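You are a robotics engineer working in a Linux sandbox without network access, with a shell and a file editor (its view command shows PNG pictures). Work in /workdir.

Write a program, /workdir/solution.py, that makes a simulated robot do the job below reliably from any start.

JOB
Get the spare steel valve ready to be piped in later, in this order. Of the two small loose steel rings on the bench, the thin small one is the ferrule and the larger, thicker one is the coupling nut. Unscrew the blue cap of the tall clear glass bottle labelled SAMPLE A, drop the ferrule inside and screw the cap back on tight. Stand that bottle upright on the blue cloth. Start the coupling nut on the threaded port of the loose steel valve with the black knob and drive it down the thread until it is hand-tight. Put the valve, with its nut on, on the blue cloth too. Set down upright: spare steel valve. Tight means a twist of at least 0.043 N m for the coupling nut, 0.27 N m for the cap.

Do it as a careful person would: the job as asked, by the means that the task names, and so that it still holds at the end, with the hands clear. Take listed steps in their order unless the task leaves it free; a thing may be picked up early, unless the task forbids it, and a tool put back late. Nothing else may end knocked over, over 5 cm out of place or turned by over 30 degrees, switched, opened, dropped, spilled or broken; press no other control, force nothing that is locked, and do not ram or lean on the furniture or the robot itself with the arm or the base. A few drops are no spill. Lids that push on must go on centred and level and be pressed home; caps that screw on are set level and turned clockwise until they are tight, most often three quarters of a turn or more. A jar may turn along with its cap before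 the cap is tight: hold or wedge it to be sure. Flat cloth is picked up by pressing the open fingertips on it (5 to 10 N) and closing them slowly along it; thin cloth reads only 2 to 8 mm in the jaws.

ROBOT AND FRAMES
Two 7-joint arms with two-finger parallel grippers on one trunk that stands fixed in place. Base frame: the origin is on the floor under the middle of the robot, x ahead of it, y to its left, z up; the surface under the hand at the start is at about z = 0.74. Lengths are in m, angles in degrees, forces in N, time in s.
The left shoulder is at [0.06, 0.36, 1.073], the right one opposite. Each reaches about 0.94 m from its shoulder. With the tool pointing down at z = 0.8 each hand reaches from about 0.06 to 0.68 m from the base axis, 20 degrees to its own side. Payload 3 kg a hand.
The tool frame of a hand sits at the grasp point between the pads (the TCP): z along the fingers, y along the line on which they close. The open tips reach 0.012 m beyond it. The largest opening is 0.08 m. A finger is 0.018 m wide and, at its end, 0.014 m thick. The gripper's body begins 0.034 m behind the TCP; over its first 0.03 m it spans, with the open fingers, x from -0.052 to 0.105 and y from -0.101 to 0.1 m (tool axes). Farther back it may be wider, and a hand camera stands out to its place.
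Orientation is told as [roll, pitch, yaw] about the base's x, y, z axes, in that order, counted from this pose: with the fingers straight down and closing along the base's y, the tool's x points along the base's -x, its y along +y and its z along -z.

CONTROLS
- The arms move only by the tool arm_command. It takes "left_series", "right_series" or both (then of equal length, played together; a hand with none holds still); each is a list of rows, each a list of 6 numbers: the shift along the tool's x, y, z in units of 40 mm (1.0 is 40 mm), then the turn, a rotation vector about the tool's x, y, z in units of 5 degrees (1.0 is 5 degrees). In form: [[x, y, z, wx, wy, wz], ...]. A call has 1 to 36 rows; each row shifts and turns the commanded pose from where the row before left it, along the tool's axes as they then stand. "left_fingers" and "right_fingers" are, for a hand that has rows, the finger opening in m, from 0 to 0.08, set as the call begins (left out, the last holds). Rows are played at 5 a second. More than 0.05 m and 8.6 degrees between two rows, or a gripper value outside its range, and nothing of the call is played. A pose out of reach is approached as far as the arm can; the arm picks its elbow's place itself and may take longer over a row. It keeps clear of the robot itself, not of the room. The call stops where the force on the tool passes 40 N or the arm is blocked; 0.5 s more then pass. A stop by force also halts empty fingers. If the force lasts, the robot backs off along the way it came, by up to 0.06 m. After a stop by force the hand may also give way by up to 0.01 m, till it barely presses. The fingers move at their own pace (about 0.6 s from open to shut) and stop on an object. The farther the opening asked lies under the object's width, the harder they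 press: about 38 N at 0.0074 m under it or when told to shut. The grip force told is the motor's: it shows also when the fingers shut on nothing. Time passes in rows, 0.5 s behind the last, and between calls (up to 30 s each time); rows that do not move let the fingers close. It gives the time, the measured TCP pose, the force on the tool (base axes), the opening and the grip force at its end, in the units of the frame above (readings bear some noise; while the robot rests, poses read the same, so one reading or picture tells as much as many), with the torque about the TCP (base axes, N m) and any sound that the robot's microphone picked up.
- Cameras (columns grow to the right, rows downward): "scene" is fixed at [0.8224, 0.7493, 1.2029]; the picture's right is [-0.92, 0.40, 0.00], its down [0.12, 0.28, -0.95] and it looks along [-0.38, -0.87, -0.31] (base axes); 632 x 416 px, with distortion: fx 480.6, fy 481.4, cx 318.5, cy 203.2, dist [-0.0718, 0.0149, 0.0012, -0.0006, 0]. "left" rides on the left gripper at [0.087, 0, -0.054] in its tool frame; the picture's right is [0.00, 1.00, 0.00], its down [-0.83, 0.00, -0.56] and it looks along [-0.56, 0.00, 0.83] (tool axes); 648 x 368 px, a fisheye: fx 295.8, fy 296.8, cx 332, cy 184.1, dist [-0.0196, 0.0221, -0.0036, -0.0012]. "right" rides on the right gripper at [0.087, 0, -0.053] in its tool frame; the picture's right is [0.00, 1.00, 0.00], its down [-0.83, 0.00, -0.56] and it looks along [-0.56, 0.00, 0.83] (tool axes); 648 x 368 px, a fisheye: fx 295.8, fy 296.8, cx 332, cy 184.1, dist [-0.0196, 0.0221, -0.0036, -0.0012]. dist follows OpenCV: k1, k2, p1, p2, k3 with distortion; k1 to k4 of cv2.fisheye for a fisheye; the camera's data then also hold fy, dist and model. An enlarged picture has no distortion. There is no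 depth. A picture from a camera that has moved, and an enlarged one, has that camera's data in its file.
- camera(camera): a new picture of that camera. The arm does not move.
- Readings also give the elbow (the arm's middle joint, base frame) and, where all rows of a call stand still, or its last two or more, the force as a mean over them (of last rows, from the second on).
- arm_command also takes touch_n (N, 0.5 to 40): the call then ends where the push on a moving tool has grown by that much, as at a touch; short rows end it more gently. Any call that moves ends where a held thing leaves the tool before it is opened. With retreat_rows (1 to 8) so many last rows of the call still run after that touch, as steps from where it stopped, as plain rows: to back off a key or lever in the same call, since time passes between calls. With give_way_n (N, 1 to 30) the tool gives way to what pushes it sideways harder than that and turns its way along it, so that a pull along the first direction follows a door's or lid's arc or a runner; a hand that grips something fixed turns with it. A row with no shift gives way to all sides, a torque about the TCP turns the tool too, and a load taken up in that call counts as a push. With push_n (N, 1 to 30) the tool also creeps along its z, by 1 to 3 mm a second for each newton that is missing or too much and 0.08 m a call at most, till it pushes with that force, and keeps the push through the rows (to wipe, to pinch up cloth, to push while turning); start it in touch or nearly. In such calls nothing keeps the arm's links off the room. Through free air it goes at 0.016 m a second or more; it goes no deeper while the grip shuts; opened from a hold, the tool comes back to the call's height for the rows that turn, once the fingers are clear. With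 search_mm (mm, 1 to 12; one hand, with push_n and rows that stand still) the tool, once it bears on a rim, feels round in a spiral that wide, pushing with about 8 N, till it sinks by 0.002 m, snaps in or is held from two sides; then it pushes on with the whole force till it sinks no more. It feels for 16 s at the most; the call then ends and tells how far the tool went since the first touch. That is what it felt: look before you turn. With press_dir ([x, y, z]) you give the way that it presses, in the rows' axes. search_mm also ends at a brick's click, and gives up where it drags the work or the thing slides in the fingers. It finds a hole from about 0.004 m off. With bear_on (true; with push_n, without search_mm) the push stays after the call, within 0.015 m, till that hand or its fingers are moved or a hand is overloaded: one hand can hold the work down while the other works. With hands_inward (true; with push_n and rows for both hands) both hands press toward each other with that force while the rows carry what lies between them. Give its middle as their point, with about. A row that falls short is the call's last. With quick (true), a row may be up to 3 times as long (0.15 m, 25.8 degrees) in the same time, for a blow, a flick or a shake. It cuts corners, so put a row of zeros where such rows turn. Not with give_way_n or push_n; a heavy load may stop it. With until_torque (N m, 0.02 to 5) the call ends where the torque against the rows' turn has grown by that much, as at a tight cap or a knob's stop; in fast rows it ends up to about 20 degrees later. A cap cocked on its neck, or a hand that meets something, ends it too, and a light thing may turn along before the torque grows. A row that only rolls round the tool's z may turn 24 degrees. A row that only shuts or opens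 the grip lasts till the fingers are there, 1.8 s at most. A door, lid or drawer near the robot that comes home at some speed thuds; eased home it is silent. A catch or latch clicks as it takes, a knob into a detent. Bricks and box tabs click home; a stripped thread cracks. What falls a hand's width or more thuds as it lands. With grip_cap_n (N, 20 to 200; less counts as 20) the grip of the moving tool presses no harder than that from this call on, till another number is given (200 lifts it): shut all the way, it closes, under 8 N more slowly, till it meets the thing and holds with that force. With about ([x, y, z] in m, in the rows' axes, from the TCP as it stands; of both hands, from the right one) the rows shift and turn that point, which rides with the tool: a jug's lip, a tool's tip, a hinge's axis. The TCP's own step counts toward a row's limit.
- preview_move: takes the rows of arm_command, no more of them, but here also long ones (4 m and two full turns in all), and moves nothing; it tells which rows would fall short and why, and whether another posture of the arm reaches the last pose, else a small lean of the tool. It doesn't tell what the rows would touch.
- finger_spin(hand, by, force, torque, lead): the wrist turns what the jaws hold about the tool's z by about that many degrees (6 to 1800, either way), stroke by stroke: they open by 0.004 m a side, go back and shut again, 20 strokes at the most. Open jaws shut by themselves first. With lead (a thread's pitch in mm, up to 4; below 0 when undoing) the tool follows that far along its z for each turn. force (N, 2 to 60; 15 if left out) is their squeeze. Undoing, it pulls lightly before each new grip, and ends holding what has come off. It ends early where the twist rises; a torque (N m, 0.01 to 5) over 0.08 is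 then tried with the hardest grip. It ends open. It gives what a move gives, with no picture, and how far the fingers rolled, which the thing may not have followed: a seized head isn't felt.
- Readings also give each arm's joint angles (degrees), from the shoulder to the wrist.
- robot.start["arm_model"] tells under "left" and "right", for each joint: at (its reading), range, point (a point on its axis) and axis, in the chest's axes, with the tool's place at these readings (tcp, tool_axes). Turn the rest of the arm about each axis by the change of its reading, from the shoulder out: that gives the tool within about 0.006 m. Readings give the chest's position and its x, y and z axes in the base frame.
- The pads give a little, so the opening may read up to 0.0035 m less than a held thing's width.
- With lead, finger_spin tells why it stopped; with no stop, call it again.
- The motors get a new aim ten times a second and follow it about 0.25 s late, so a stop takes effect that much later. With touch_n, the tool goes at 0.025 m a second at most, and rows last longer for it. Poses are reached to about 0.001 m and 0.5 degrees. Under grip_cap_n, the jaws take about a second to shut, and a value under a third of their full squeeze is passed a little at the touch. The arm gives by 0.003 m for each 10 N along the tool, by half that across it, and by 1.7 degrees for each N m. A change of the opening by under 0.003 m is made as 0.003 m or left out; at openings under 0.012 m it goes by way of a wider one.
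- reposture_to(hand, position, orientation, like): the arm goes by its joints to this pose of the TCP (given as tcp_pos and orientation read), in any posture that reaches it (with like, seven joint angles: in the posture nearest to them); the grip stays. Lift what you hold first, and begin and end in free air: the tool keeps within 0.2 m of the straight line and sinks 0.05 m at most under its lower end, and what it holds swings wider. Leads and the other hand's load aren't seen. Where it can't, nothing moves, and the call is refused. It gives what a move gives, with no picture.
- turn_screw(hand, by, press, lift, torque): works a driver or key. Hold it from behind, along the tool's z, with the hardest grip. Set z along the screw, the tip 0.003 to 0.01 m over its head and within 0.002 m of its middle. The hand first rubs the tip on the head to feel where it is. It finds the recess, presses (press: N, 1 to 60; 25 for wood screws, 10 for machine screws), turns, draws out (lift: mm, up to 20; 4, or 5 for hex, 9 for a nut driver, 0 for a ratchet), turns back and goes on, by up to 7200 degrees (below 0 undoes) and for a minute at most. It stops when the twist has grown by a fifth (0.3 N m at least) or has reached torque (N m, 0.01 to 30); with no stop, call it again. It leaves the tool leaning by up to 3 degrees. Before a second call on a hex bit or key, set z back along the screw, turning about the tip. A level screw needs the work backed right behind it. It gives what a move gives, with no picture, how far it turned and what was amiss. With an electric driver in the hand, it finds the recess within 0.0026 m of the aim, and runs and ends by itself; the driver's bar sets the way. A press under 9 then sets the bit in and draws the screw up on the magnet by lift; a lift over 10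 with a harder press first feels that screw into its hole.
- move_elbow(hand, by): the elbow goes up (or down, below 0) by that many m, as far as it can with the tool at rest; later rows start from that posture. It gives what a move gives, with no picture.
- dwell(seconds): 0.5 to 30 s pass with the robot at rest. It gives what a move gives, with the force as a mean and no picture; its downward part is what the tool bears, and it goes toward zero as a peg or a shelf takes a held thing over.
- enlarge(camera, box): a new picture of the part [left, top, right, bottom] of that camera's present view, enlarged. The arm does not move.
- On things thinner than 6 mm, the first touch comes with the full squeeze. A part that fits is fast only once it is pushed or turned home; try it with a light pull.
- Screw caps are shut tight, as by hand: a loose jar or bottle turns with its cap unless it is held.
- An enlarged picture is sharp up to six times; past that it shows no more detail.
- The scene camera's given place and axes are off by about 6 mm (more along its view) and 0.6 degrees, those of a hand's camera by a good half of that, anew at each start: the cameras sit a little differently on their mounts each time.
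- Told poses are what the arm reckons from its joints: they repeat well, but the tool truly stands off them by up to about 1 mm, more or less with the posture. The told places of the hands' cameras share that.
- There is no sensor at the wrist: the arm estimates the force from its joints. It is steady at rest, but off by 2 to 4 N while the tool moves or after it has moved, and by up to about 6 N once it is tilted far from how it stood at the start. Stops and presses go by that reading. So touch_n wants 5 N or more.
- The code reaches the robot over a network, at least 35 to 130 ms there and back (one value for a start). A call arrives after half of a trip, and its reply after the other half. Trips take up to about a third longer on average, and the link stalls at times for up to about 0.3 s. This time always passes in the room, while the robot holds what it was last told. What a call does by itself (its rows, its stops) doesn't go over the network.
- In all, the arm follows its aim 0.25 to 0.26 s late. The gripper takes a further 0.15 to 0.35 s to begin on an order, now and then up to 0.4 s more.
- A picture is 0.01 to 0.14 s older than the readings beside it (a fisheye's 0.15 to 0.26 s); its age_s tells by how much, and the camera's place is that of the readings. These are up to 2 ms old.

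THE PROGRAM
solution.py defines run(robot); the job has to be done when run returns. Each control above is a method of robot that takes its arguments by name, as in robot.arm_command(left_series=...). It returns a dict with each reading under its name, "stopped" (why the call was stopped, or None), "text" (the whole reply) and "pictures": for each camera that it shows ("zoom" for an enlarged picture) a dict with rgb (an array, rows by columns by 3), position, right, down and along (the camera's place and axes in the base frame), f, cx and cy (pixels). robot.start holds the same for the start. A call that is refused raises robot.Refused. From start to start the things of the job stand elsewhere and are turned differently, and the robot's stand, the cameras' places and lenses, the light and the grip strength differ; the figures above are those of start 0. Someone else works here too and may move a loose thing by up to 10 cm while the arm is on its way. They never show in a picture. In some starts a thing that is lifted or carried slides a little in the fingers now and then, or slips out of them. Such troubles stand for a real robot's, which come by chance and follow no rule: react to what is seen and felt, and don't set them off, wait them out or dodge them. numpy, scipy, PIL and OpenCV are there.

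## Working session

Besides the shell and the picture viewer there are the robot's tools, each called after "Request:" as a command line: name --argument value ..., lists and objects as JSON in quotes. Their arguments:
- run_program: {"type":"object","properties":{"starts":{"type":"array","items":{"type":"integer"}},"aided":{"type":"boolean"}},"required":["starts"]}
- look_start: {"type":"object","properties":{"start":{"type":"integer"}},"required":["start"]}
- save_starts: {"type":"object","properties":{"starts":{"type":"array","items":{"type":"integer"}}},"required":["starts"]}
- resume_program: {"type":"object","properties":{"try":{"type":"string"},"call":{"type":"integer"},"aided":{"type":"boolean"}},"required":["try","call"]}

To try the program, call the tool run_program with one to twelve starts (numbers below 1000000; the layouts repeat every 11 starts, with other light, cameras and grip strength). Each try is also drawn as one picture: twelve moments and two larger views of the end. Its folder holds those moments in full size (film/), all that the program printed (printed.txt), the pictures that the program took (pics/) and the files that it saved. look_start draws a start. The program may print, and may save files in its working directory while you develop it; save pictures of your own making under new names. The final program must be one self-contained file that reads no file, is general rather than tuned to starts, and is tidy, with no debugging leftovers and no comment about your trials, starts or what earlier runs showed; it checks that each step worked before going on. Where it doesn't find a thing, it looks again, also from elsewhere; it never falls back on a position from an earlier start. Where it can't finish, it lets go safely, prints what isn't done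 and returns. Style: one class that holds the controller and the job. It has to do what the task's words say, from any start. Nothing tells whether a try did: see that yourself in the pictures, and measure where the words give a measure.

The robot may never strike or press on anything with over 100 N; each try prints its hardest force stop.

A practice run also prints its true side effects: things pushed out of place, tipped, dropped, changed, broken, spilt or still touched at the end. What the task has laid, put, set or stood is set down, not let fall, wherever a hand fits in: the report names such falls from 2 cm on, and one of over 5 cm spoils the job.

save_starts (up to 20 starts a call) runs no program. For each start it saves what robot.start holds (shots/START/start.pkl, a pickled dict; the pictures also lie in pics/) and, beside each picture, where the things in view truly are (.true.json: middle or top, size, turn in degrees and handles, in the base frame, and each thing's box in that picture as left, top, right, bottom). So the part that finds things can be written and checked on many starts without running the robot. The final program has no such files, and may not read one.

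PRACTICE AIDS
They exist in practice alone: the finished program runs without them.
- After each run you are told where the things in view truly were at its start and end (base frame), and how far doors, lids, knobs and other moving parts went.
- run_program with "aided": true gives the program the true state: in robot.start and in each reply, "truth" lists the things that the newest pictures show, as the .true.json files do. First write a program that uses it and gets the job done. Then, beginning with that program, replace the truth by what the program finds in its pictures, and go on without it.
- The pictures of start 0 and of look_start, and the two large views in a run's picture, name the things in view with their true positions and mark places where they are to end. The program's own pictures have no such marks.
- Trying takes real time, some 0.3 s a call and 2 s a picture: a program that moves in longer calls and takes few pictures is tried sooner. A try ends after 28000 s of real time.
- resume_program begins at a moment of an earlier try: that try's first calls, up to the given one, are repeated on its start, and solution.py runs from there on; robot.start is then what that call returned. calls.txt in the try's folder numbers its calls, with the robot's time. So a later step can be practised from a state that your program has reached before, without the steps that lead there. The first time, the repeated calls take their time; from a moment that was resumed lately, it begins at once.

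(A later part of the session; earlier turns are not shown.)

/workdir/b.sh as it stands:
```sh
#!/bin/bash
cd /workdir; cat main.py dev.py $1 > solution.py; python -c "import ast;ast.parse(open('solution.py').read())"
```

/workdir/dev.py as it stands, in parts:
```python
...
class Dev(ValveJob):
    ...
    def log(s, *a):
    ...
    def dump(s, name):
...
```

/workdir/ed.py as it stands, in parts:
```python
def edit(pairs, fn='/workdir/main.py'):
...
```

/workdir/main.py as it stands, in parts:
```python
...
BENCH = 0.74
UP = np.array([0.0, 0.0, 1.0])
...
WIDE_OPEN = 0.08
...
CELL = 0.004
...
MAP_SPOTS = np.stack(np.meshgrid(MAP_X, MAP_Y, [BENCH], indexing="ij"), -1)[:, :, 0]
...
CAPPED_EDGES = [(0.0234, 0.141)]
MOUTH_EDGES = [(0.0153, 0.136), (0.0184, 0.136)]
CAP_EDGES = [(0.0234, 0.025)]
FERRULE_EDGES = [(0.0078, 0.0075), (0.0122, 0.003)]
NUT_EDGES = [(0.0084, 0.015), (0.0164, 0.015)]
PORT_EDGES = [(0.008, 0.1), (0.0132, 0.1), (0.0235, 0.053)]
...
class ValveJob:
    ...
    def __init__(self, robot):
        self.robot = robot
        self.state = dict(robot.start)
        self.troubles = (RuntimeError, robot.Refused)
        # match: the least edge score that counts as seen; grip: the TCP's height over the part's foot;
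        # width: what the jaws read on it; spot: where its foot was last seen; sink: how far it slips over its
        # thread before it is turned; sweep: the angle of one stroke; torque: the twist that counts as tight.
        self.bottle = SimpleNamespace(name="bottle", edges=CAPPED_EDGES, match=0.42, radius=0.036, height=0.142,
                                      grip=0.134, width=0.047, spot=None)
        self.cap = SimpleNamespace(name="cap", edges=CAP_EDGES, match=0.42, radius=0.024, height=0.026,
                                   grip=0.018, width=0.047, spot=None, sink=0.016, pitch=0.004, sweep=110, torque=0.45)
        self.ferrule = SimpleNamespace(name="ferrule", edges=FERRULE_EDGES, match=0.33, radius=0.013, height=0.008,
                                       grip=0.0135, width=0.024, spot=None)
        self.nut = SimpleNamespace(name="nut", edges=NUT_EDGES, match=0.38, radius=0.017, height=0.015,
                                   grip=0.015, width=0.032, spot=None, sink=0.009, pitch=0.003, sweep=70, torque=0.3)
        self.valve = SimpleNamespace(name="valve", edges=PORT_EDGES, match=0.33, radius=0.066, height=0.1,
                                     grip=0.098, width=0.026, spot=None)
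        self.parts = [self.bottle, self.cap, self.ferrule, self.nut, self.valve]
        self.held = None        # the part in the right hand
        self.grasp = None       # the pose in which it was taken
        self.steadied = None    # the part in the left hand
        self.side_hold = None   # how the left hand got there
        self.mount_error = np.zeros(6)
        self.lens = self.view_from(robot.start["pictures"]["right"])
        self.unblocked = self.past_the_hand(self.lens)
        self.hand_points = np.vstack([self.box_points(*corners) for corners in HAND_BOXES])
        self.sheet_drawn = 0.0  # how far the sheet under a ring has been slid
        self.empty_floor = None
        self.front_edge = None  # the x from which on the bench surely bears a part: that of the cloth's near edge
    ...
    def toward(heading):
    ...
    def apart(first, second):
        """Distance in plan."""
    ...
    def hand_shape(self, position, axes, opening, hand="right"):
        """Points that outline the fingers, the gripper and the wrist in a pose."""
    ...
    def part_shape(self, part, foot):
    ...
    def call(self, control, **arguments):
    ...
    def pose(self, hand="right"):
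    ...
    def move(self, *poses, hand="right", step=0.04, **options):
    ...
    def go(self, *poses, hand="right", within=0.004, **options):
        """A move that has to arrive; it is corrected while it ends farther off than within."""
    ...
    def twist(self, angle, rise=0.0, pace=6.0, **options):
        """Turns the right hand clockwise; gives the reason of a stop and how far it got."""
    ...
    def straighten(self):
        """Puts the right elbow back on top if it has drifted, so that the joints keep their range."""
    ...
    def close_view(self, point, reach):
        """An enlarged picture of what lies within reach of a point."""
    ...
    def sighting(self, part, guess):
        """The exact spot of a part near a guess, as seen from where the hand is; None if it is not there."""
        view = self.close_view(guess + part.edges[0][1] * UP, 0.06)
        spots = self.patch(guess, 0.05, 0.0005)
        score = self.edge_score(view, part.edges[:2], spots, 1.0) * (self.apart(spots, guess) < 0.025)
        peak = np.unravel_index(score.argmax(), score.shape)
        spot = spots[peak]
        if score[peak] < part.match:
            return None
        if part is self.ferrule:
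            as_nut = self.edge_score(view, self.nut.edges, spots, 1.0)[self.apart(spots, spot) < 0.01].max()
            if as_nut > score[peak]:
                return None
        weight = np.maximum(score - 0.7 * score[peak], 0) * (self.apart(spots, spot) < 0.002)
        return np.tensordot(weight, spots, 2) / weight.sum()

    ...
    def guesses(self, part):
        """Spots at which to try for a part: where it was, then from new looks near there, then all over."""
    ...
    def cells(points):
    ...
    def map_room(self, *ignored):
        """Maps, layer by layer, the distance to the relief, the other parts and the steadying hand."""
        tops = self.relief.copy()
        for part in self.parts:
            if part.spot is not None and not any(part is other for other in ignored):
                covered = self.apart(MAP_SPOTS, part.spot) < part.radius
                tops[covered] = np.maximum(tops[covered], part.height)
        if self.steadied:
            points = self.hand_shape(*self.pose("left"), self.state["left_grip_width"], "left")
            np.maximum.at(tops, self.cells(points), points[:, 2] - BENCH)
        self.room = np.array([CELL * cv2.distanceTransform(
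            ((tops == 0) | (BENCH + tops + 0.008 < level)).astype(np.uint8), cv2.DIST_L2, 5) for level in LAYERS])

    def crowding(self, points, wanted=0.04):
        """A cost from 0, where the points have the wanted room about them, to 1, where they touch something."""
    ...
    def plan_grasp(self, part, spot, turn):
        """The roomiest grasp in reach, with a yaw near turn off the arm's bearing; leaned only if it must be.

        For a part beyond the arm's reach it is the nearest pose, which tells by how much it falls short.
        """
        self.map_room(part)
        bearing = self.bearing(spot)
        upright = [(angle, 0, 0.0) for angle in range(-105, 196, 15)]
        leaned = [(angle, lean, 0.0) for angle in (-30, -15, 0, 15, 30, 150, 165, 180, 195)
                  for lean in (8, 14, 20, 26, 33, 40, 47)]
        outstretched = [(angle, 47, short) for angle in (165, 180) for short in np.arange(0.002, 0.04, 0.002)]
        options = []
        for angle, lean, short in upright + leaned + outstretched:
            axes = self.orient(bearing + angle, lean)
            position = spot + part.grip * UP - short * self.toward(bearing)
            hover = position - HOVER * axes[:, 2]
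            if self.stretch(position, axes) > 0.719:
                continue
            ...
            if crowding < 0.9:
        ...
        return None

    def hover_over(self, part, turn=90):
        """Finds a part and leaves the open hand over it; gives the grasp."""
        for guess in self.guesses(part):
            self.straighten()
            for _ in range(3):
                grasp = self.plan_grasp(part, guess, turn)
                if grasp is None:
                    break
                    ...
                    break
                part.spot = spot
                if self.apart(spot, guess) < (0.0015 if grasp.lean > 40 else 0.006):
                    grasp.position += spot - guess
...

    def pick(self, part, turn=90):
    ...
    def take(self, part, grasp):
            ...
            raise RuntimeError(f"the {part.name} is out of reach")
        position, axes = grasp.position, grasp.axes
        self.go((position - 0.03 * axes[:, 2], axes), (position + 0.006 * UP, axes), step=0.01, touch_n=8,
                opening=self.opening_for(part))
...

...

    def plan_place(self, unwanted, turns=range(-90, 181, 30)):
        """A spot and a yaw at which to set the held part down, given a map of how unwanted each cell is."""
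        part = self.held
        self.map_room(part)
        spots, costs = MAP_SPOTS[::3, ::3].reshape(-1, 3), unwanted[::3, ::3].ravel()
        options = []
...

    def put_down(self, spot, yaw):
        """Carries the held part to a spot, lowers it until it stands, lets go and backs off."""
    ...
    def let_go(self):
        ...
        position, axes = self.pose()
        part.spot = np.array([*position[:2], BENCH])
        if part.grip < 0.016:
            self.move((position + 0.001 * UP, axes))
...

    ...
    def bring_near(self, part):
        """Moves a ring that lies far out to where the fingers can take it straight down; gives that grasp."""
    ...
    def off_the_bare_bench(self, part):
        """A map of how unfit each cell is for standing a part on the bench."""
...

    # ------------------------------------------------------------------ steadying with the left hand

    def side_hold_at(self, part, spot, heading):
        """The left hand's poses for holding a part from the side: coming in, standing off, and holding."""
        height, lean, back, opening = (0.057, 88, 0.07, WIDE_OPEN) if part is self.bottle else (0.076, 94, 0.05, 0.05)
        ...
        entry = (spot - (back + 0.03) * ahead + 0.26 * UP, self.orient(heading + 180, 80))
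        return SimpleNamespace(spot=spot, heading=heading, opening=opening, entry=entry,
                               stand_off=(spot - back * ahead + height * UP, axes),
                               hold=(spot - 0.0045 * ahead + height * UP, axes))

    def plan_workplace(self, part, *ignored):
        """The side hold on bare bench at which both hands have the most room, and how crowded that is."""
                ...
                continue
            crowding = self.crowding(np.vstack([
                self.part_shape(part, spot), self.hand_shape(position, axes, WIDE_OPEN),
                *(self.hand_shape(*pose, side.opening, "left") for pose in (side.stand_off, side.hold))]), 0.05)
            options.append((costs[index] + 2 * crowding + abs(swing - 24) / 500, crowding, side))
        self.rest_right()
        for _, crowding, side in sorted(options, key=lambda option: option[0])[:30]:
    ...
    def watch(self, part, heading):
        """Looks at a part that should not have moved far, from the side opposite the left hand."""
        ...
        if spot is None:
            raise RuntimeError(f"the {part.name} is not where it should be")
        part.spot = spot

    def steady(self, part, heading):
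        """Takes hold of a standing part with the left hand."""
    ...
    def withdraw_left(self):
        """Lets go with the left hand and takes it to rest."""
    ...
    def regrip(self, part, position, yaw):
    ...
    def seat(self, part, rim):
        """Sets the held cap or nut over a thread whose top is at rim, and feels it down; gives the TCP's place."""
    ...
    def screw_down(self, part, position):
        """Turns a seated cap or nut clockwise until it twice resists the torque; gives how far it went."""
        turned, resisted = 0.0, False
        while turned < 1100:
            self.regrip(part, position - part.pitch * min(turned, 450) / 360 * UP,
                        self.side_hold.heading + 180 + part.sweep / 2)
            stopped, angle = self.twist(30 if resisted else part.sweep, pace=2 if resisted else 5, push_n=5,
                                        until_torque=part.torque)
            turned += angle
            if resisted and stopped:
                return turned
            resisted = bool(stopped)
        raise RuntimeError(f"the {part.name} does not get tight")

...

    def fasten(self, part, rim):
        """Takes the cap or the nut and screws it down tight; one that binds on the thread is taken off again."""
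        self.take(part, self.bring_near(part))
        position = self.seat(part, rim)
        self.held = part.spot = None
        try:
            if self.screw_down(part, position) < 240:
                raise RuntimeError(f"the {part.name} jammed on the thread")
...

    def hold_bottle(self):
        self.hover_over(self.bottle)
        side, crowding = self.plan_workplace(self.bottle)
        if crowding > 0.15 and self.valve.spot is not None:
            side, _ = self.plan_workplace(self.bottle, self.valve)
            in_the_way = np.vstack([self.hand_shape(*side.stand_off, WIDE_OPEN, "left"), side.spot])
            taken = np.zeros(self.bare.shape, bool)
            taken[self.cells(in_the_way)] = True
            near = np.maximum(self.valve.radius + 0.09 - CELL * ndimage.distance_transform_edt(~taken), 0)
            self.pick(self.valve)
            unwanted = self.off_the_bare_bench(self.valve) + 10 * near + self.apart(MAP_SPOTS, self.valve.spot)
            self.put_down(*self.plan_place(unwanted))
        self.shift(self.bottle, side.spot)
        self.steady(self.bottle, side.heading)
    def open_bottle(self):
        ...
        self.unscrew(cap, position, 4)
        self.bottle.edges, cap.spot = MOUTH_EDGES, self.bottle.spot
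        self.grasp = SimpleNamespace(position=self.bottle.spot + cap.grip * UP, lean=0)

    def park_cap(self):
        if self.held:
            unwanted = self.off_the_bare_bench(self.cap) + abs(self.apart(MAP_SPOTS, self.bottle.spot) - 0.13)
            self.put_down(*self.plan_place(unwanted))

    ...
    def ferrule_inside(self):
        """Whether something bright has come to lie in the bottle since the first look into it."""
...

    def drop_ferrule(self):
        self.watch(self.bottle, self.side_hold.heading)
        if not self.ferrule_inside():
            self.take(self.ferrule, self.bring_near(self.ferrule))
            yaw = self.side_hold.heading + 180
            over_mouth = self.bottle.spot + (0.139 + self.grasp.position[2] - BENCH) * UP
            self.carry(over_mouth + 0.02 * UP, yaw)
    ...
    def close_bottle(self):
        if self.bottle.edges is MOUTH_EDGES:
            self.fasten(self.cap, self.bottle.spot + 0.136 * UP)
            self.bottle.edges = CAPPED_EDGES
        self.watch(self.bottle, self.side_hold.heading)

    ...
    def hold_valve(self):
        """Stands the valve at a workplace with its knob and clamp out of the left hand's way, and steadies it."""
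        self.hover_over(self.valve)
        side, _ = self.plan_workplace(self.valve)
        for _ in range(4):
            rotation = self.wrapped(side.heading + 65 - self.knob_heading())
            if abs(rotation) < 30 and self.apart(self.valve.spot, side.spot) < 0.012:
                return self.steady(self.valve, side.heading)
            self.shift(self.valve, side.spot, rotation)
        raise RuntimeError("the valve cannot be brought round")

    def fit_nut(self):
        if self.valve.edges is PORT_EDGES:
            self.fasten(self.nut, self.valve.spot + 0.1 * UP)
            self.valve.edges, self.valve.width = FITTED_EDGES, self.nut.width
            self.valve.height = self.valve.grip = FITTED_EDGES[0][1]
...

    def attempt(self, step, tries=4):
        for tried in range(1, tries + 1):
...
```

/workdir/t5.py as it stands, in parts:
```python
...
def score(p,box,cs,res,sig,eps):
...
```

```bash
cd /workdir && cp main.py old/main_cw4.py && cat ed.py && cat > e1.py <<'E'
from ed import edit
edit([
# parts
('''        # match: the least edge score that counts as seen; grip: the TCP's height over the part's foot;
        # width: what the jaws read on it; spot: where its foot was last seen; sink: how far it slips over its
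        # thread before it is turned; sweep: the angle of one stroke; torque: the twist that counts as tight.
        self.bottle = SimpleNamespace(name="bottle", edges=CAPPED_EDGES, match=0.42, radius=0.036, height=0.142,
                                      grip=0.134, width=0.047, spot=None)
        self.cap = SimpleNamespace(name="cap", edges=CAP_EDGES, match=0.42, radius=0.024, height=0.026,
                                   grip=0.018, width=0.047, spot=None, sink=0.016, pitch=0.004, sweep=110, torque=0.45)
        self.ferrule = SimpleNamespace(name="ferrule", edges=FERRULE_EDGES, match=0.33, radius=0.013, height=0.008,
                                       grip=0.0135, width=0.024, spot=None)
        self.nut = SimpleNamespace(name="nut", edges=NUT_EDGES, match=0.38, radius=0.017, height=0.015,
                                   grip=0.015, width=0.032, spot=None, sink=0.009, pitch=0.003, sweep=70, torque=0.3)
        self.valve = SimpleNamespace(name="valve", edges=PORT_EDGES, match=0.33, radius=0.066, height=0.1,
                                     grip=0.098, width=0.026, spot=None)
        self.parts = [self.bottle, self.cap, self.ferrule, self.nut, self.valve]
''','''        # match: the least edge score that counts as seen; grip: the TCP's height over the part's foot;
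        # width: what the jaws read on it; sink: how far it slips over its thread before it is turned;
        # run: the angle that its thread is long; sweep: the angle of one stroke; torque: the twist that is tight.
        self.bottle = SimpleNamespace(name="bottle", edges=CAPPED_EDGES, match=0.42, radius=0.036, height=0.142,
                                      grip=0.134, width=0.047)
        self.cap = SimpleNamespace(name="cap", edges=CAP_EDGES, match=0.42, radius=0.024, height=0.026, grip=0.018,
                                   width=0.047, sink=0.016, pitch=0.004, run=405, sweep=110, torque=0.45)
        self.ferrule = SimpleNamespace(name="ferrule", edges=FERRULE_EDGES, match=0.33, radius=0.013, height=0.008,
                                       grip=0.0135, width=0.024)
        self.nut = SimpleNamespace(name="nut", edges=NUT_EDGES, match=0.38, radius=0.017, height=0.015, grip=0.015,
                                   width=0.032, sink=0.009, pitch=0.003, run=520, sweep=70, torque=0.3)
        self.valve = SimpleNamespace(name="valve", edges=PORT_EDGES, match=0.33, radius=0.066, height=0.1,
                                     grip=0.098, width=0.026)
        self.parts = [self.bottle, self.cap, self.ferrule, self.nut, self.valve]
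        for part in self.parts:
            part.spot, part.sure = None, False  # where its foot is thought to be, and whether that is proven
'''),
('''        if score[peak] < part.match:
            return None
''','''        expected = part.sure and self.apart(spot, part.spot) < 0.008
        if score[peak] < part.match * (0.65 if expected else 1.0):
            return None
'''),
('''        for guess in self.guesses(part):
            self.straighten()
            for _ in range(3):
                grasp = self.plan_grasp(part, guess, turn)
''','''        for guess, other_side in zip(self.guesses(part), itertools.cycle((0, -70, 70))):
            self.straighten()
            for _ in range(3):
                grasp = self.plan_grasp(part, guess, turn + other_side)
'''),
('''                part.spot = spot
                if self.apart(spot, guess) <''','''                part.spot, part.sure = spot, True
                if self.apart(spot, guess) <'''),
('''        position, axes = grasp.position, grasp.axes
        self.go((position - 0.03''','''        position, axes, part.sure = grasp.position, grasp.axes, False
        self.go((position - 0.03'''),
('''        part.spot = np.array([*position[:2], BENCH])
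        if part.grip''','''        part.spot, part.sure = np.array([*position[:2], BENCH]), True
        if part.grip'''),
# placing
('''    def plan_place(self, unwanted, turns=range(-90, 181, 30)):
        """A spot and a yaw at which to set the held part down, given a map of how unwanted each cell is."""
        part = self.held
        self.map_room(part)
''','''    def too_near(self, part, points):
        """A map of how unfit each cell is for a part that has to stay clear of these points."""
        free = np.ones(self.bare.shape, bool)
        free[self.cells(points)] = False
        return 10 * np.maximum(part.radius + 0.07 - CELL * ndimage.distance_transform_edt(free), 0)

    def plan_place(self, unwanted, turns=range(-90, 181, 30)):
        """A spot and a yaw at which to set the held part down, given a map of how unwanted each cell is."""
        part = self.held
        self.map_room(part)
        if self.steadied:
            unwanted = unwanted + self.too_near(part, self.side_hold.area)
'''),
('''    # ------------------------------------------------------------------ steadying with the left hand
''','''    def set_aside(self, part, points):
        """Moves a part to bare bench that is clear of these points."""
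        self.pick(part)
        self.put_down(*self.plan_place(self.off_the_bare_bench(part) + self.too_near(part, points)
                                       + self.apart(MAP_SPOTS, part.spot)))

    def take_ring(self, ring):
        """Takes the cap, the ferrule or the nut from above. If the steadied part is in the way, it makes room."""
        try:
            grasp = self.bring_near(ring)
        except RuntimeError:
            if ring.spot is not None and not self.held and self.apart(ring.spot, self.steadied.spot) < 0.25:
                self.make_room(ring)
            raise
        self.take(ring, grasp)

    def make_room(self, ring):
        """Lets go of the steadied part, stands it aside if need be, and takes a ring away from the workplace."""
        part, area = self.steadied, self.side_hold.area
        self.withdraw_left()
        self.empty_floor = None
        if self.apart(ring.spot, part.spot) < part.radius + 0.08:
            self.set_aside(part, ring.spot + 0.05 * np.array([self.toward(angle) for angle in range(0, 360, 30)]))
        self.set_aside(ring, area)

    # ------------------------------------------------------------------ steadying with the left hand
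'''),
('''        return SimpleNamespace(spot=spot, heading=heading, opening=opening, entry=entry,
                               stand_off=(spot - back * ahead + height * UP, axes),
                               hold=(spot - 0.0045 * ahead + height * UP, axes))
''','''        stand_off, hold = ((spot - short * ahead + height * UP, axes) for short in (back, 0.0045))
        area = np.vstack([self.part_shape(part, spot),
                          *(self.hand_shape(*pose, opening, "left") for pose in (stand_off, hold))])
        return SimpleNamespace(spot=spot, heading=heading, opening=opening, entry=entry, stand_off=stand_off,
                               hold=hold, area=area)
'''),
('''        """The left hand's poses for holding a part from the side: coming in, standing off, and holding."""''',
 '''        """The left hand's poses for holding a part from the side, and points on the area that this takes up."""'''),
('''        options = []
        for index, swing in''','''        rings = [ring.spot for ring in (self.cap, self.ferrule, self.nut) if ring.spot is not None]
        options = []
        for index, swing in'''),
('''            crowding = self.crowding(np.vstack([
                self.part_shape(part, spot), self.hand_shape(position, axes, WIDE_OPEN),
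                *(self.hand_shape(*pose, side.opening, "left") for pose in (side.stand_off, side.hold))]), 0.05)
            options.append((costs[index] + 2 * crowding + abs(swing - 24) / 500, crowding, side))
''','''            crowding = self.crowding(np.vstack([side.area, self.hand_shape(position, axes, WIDE_OPEN)]), 0.05)
            covering = sum(max(0.075 - self.apart(side.area, ring).min(), 0) for ring in rings)
            options.append((costs[index] + 2 * crowding + 10 * covering + abs(swing - 24) / 500, crowding, side))
'''),
('''            raise RuntimeError(f"the {part.name} is not where it should be")
        part.spot = spot
''','''            raise RuntimeError(f"the {part.name} is not where it should be")
        part.spot, part.sure = spot, True
'''),
# threads
('''        """Turns a seated cap or nut clockwise until it twice resists the torque; gives how far it went."""
        turned, resisted = 0.0, False
        while turned < 1100:
            self.regrip(part, position - part.pitch * min(turned, 450) / 360 * UP,
                        self.side_hold.heading + 180 + part.sweep / 2)
            stopped, angle = self.twist(30 if resisted else part.sweep, pace=2 if resisted else 5, push_n=5,
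                                        until_torque=part.torque)
            turned += angle
            if resisted and stopped:
                return turned
            resisted = bool(stopped)
''','''        """Turns a seated cap or nut clockwise until it resists the torque; gives how far it went.

        The torque is read coarsely, so a stop counts the less, the more of the thread is still to go.
        """
        turned, stops = 0.0, 0
        while turned < part.run + 540:
            self.regrip(part, position - part.pitch * min(turned, 450) / 360 * UP,
                        self.side_hold.heading + 180 + part.sweep / 2)
            stopped, angle = self.twist(30 if stops else part.sweep, pace=2 if stops else 5, push_n=5,
                                        until_torque=part.torque)
            turned += angle
            stops = stops + 1 if stopped else 0
            if stops >= (5 if turned < part.run else 2 if turned < part.run + 60 else 1):
                return turned
'''),
('''    def fasten(self, part, rim):
        """Takes the cap or the nut and screws it down tight; one that binds on the thread is taken off again."""
        self.take(part, self.bring_near(part))
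        position = self.seat(part, rim)
''','''    def fasten(self, part, height):
        """Screws the cap or the nut onto a thread of that height; one that binds on it is taken off again."""
        self.take_ring(part)
        position = self.seat(part, self.steadied.spot + height * UP)
'''),
('''            if self.screw_down(part, position) < 240:''','''            if self.screw_down(part, position) < 0.7 * part.run:'''),
# steps
('''    def hold_bottle(self):
        self.hover_over(self.bottle)
''','''    def hold_bottle(self):
        """Stands the bottle at a workplace, from which the valve may have to go first, and steadies it."""
        if self.steadied:
            return
        self.hover_over(self.bottle)
'''),
('''            in_the_way = np.vstack([self.hand_shape(*side.stand_off, WIDE_OPEN, "left"), side.spot])
            taken = np.zeros(self.bare.shape, bool)
            taken[self.cells(in_the_way)] = True
            near = np.maximum(self.valve.radius + 0.09 - CELL * ndimage.distance_transform_edt(~taken), 0)
            self.pick(self.valve)
            unwanted = self.off_the_bare_bench(self.valve) + 10 * near + self.apart(MAP_SPOTS, self.valve.spot)
            self.put_down(*self.plan_place(unwanted))
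''','''            self.set_aside(self.valve, side.area)
'''),
('''        self.bottle.edges, cap.spot = MOUTH_EDGES, self.bottle.spot
''','''        self.bottle.edges, self.bottle.width, cap.spot = MOUTH_EDGES, 2 * MOUTH_EDGES[1][0], self.bottle.spot
'''),
('''            unwanted = self.off_the_bare_bench(self.cap) + abs(self.apart(MAP_SPOTS, self.bottle.spot) - 0.13)
''','''            unwanted = self.off_the_bare_bench(self.cap) + self.apart(MAP_SPOTS, self.bottle.spot)
'''),
('''    def drop_ferrule(self):
        self.watch(self.bottle, self.side_hold.heading)
        if not self.ferrule_inside():
            self.take(self.ferrule, self.bring_near(self.ferrule))
''','''    def drop_ferrule(self):
        self.hold_bottle()
        self.watch(self.bottle, self.side_hold.heading)
        if not self.ferrule_inside():
            self.take_ring(self.ferrule)
'''),
('''        if self.bottle.edges is MOUTH_EDGES:
            self.fasten(self.cap, self.bottle.spot + 0.136 * UP)
            self.bottle.edges = CAPPED_EDGES
''','''        self.hold_bottle()
        if self.bottle.edges is MOUTH_EDGES:
            self.fasten(self.cap, MOUTH_EDGES[0][1])
            self.bottle.edges, self.bottle.width = CAPPED_EDGES, self.cap.width
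'''),
('''        self.hover_over(self.valve)
        side, _ = self.plan_workplace(self.valve)
''','''        if self.steadied:
            return
        self.hover_over(self.valve)
        side, _ = self.plan_workplace(self.valve)
'''),
('''                return self.steady(self.valve, side.heading)
''','''                self.steady(self.valve, side.heading)
                return
'''),
('''        if self.valve.edges is PORT_EDGES:
            self.fasten(self.nut, self.valve.spot + 0.1 * UP)
''','''        self.hold_valve()
        if self.valve.edges is PORT_EDGES:
            self.fasten(self.nut, PORT_EDGES[0][1])
'''),
('''    def attempt(self, step, tries=4):''','''    def attempt(self, step, tries=5):'''),
],'main.py')
E
python e1.py && diff <(cat old/main_cw4.py) main.py | wc -l && awk 'length>120' main.py
```

```text
def edit(pairs, fn='/workdir/main.py'):
    s=open(fn).read()
    for a,b in pairs:
        assert s.count(a)==1,(s.count(a),a)
        s=s.replace(a,b)
    open(fn,'w').write(s)
209
```

```bash
cd /workdir && cat > x2.py <<'E'


LAY = {0: (.59,-.22,.47,-.36), 1: (.49,-.22,.39,-.5), 2: (.51,-.23,.31,-.2), 3: (.54,-.29,.3,-.27), 4: (.5,-.07,.34,-.4), 5: (.48,-.09,.38,-.41),
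       6: (.59,-.38,.44,-.27), 7: (.54,-.22,.39,-.48), 8: (.56,-.25,.43,-.32), 9: (.54,-.24,.35,-.42), 10: (.59,-.28,.38,-.39)}
# (step, part, distance from the steadied part or share of the way)
FAULTS = {0: [('park_cap', 'cap', .07)], 1: [('drop_ferrule', 'ferrule', .06), ('hold_valve', 'valve', .5)], 2: [('fit_nut', 'nut', .07)], 3: [('close_bottle', 'cap', .06)],
          4: [('hold_valve', 'valve', .5), ('fit_nut', 'nut', .05)], 5: [('stand_valve', 'valve', .4), ('park_cap', 'cap', .1)], 6: [('drop_ferrule', 'ferrule', .03), ('stand_valve', 'valve', .3)], 7: [('fit_nut', 'nut', .03)],
          8: [('hold_bottle', 'bottle', .5), ('stand_valve', 'valve', .8)], 9: [('close_bottle', 'cap', .04)], 10: [('fit_nut', 'nut', .11), ('stand_valve', 'valve', .85)]}


class Faulty(Dev):
    faults = None

    def attempt(s, step, *a, **k):
        s.stepname = step.__name__
        if s.faults is None and s.stepname != 'survey':
            v = np.r_[s.bottle.spot[:2], s.valve.spot[:2]]
            s.lay = min(LAY, key=lambda k: np.linalg.norm(v - LAY[k])); s.faults = list(FAULTS[s.lay]); s.log('LAYOUT', s.lay, s.faults)
        return super().attempt(step, *a, **k)

    def go(s, *poses, **k):
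        for f in s.faults or []:
            if k.get('step') == 0.02 and s.held and f[0] == s.stepname and f[1] == s.held.name:
                s.faults.remove(f)
                if f[1] in ('valve', 'bottle'): i = int(f[2] * len(poses))
                else: i = int(np.argmin([abs(s.apart(p, s.steadied.spot) - f[2]) for p, _ in poses]))
                i = max(i, 1)
                if f[1] in ('valve', 'bottle'):
                    super().go(*poses[:max(i - 2, 1)], **k); s.move(*poses[max(i - 2, 1):i + 2], step=.02, opening=s.held.width + .012)
                else:
                    super().go(*poses[:i + 1], **k); s.grip(s.held.width + .012)
                s.log('FAULT', f, np.round(s.pose()[0], 3))
                s.call('dwell', seconds=1.0); s.T = {}; s.tag = 'fault'; s.close_view(s.pose()[0] * [1, 1, 0] + [0, 0, .78], .1); s.tag = ''
                t = s.T.get(s.NAMES[f[1]]); s.log('FELL', t and (t['centre'], t.get('tilt')))
                raise RuntimeError('injected slip')
        return super().go(*poses, **k)


def run(robot):
    d = Faulty(robot)
    try:
        d.run()
    except Exception:
        d.log(traceback.format_exc()); print(traceback.format_exc()[-600:])
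    pickle.dump(d.store, open('store.pkl', 'wb')); d.log('END', round(time.time() - d.t0))
E
./b.sh x2.py
```

```text
(no output)
```

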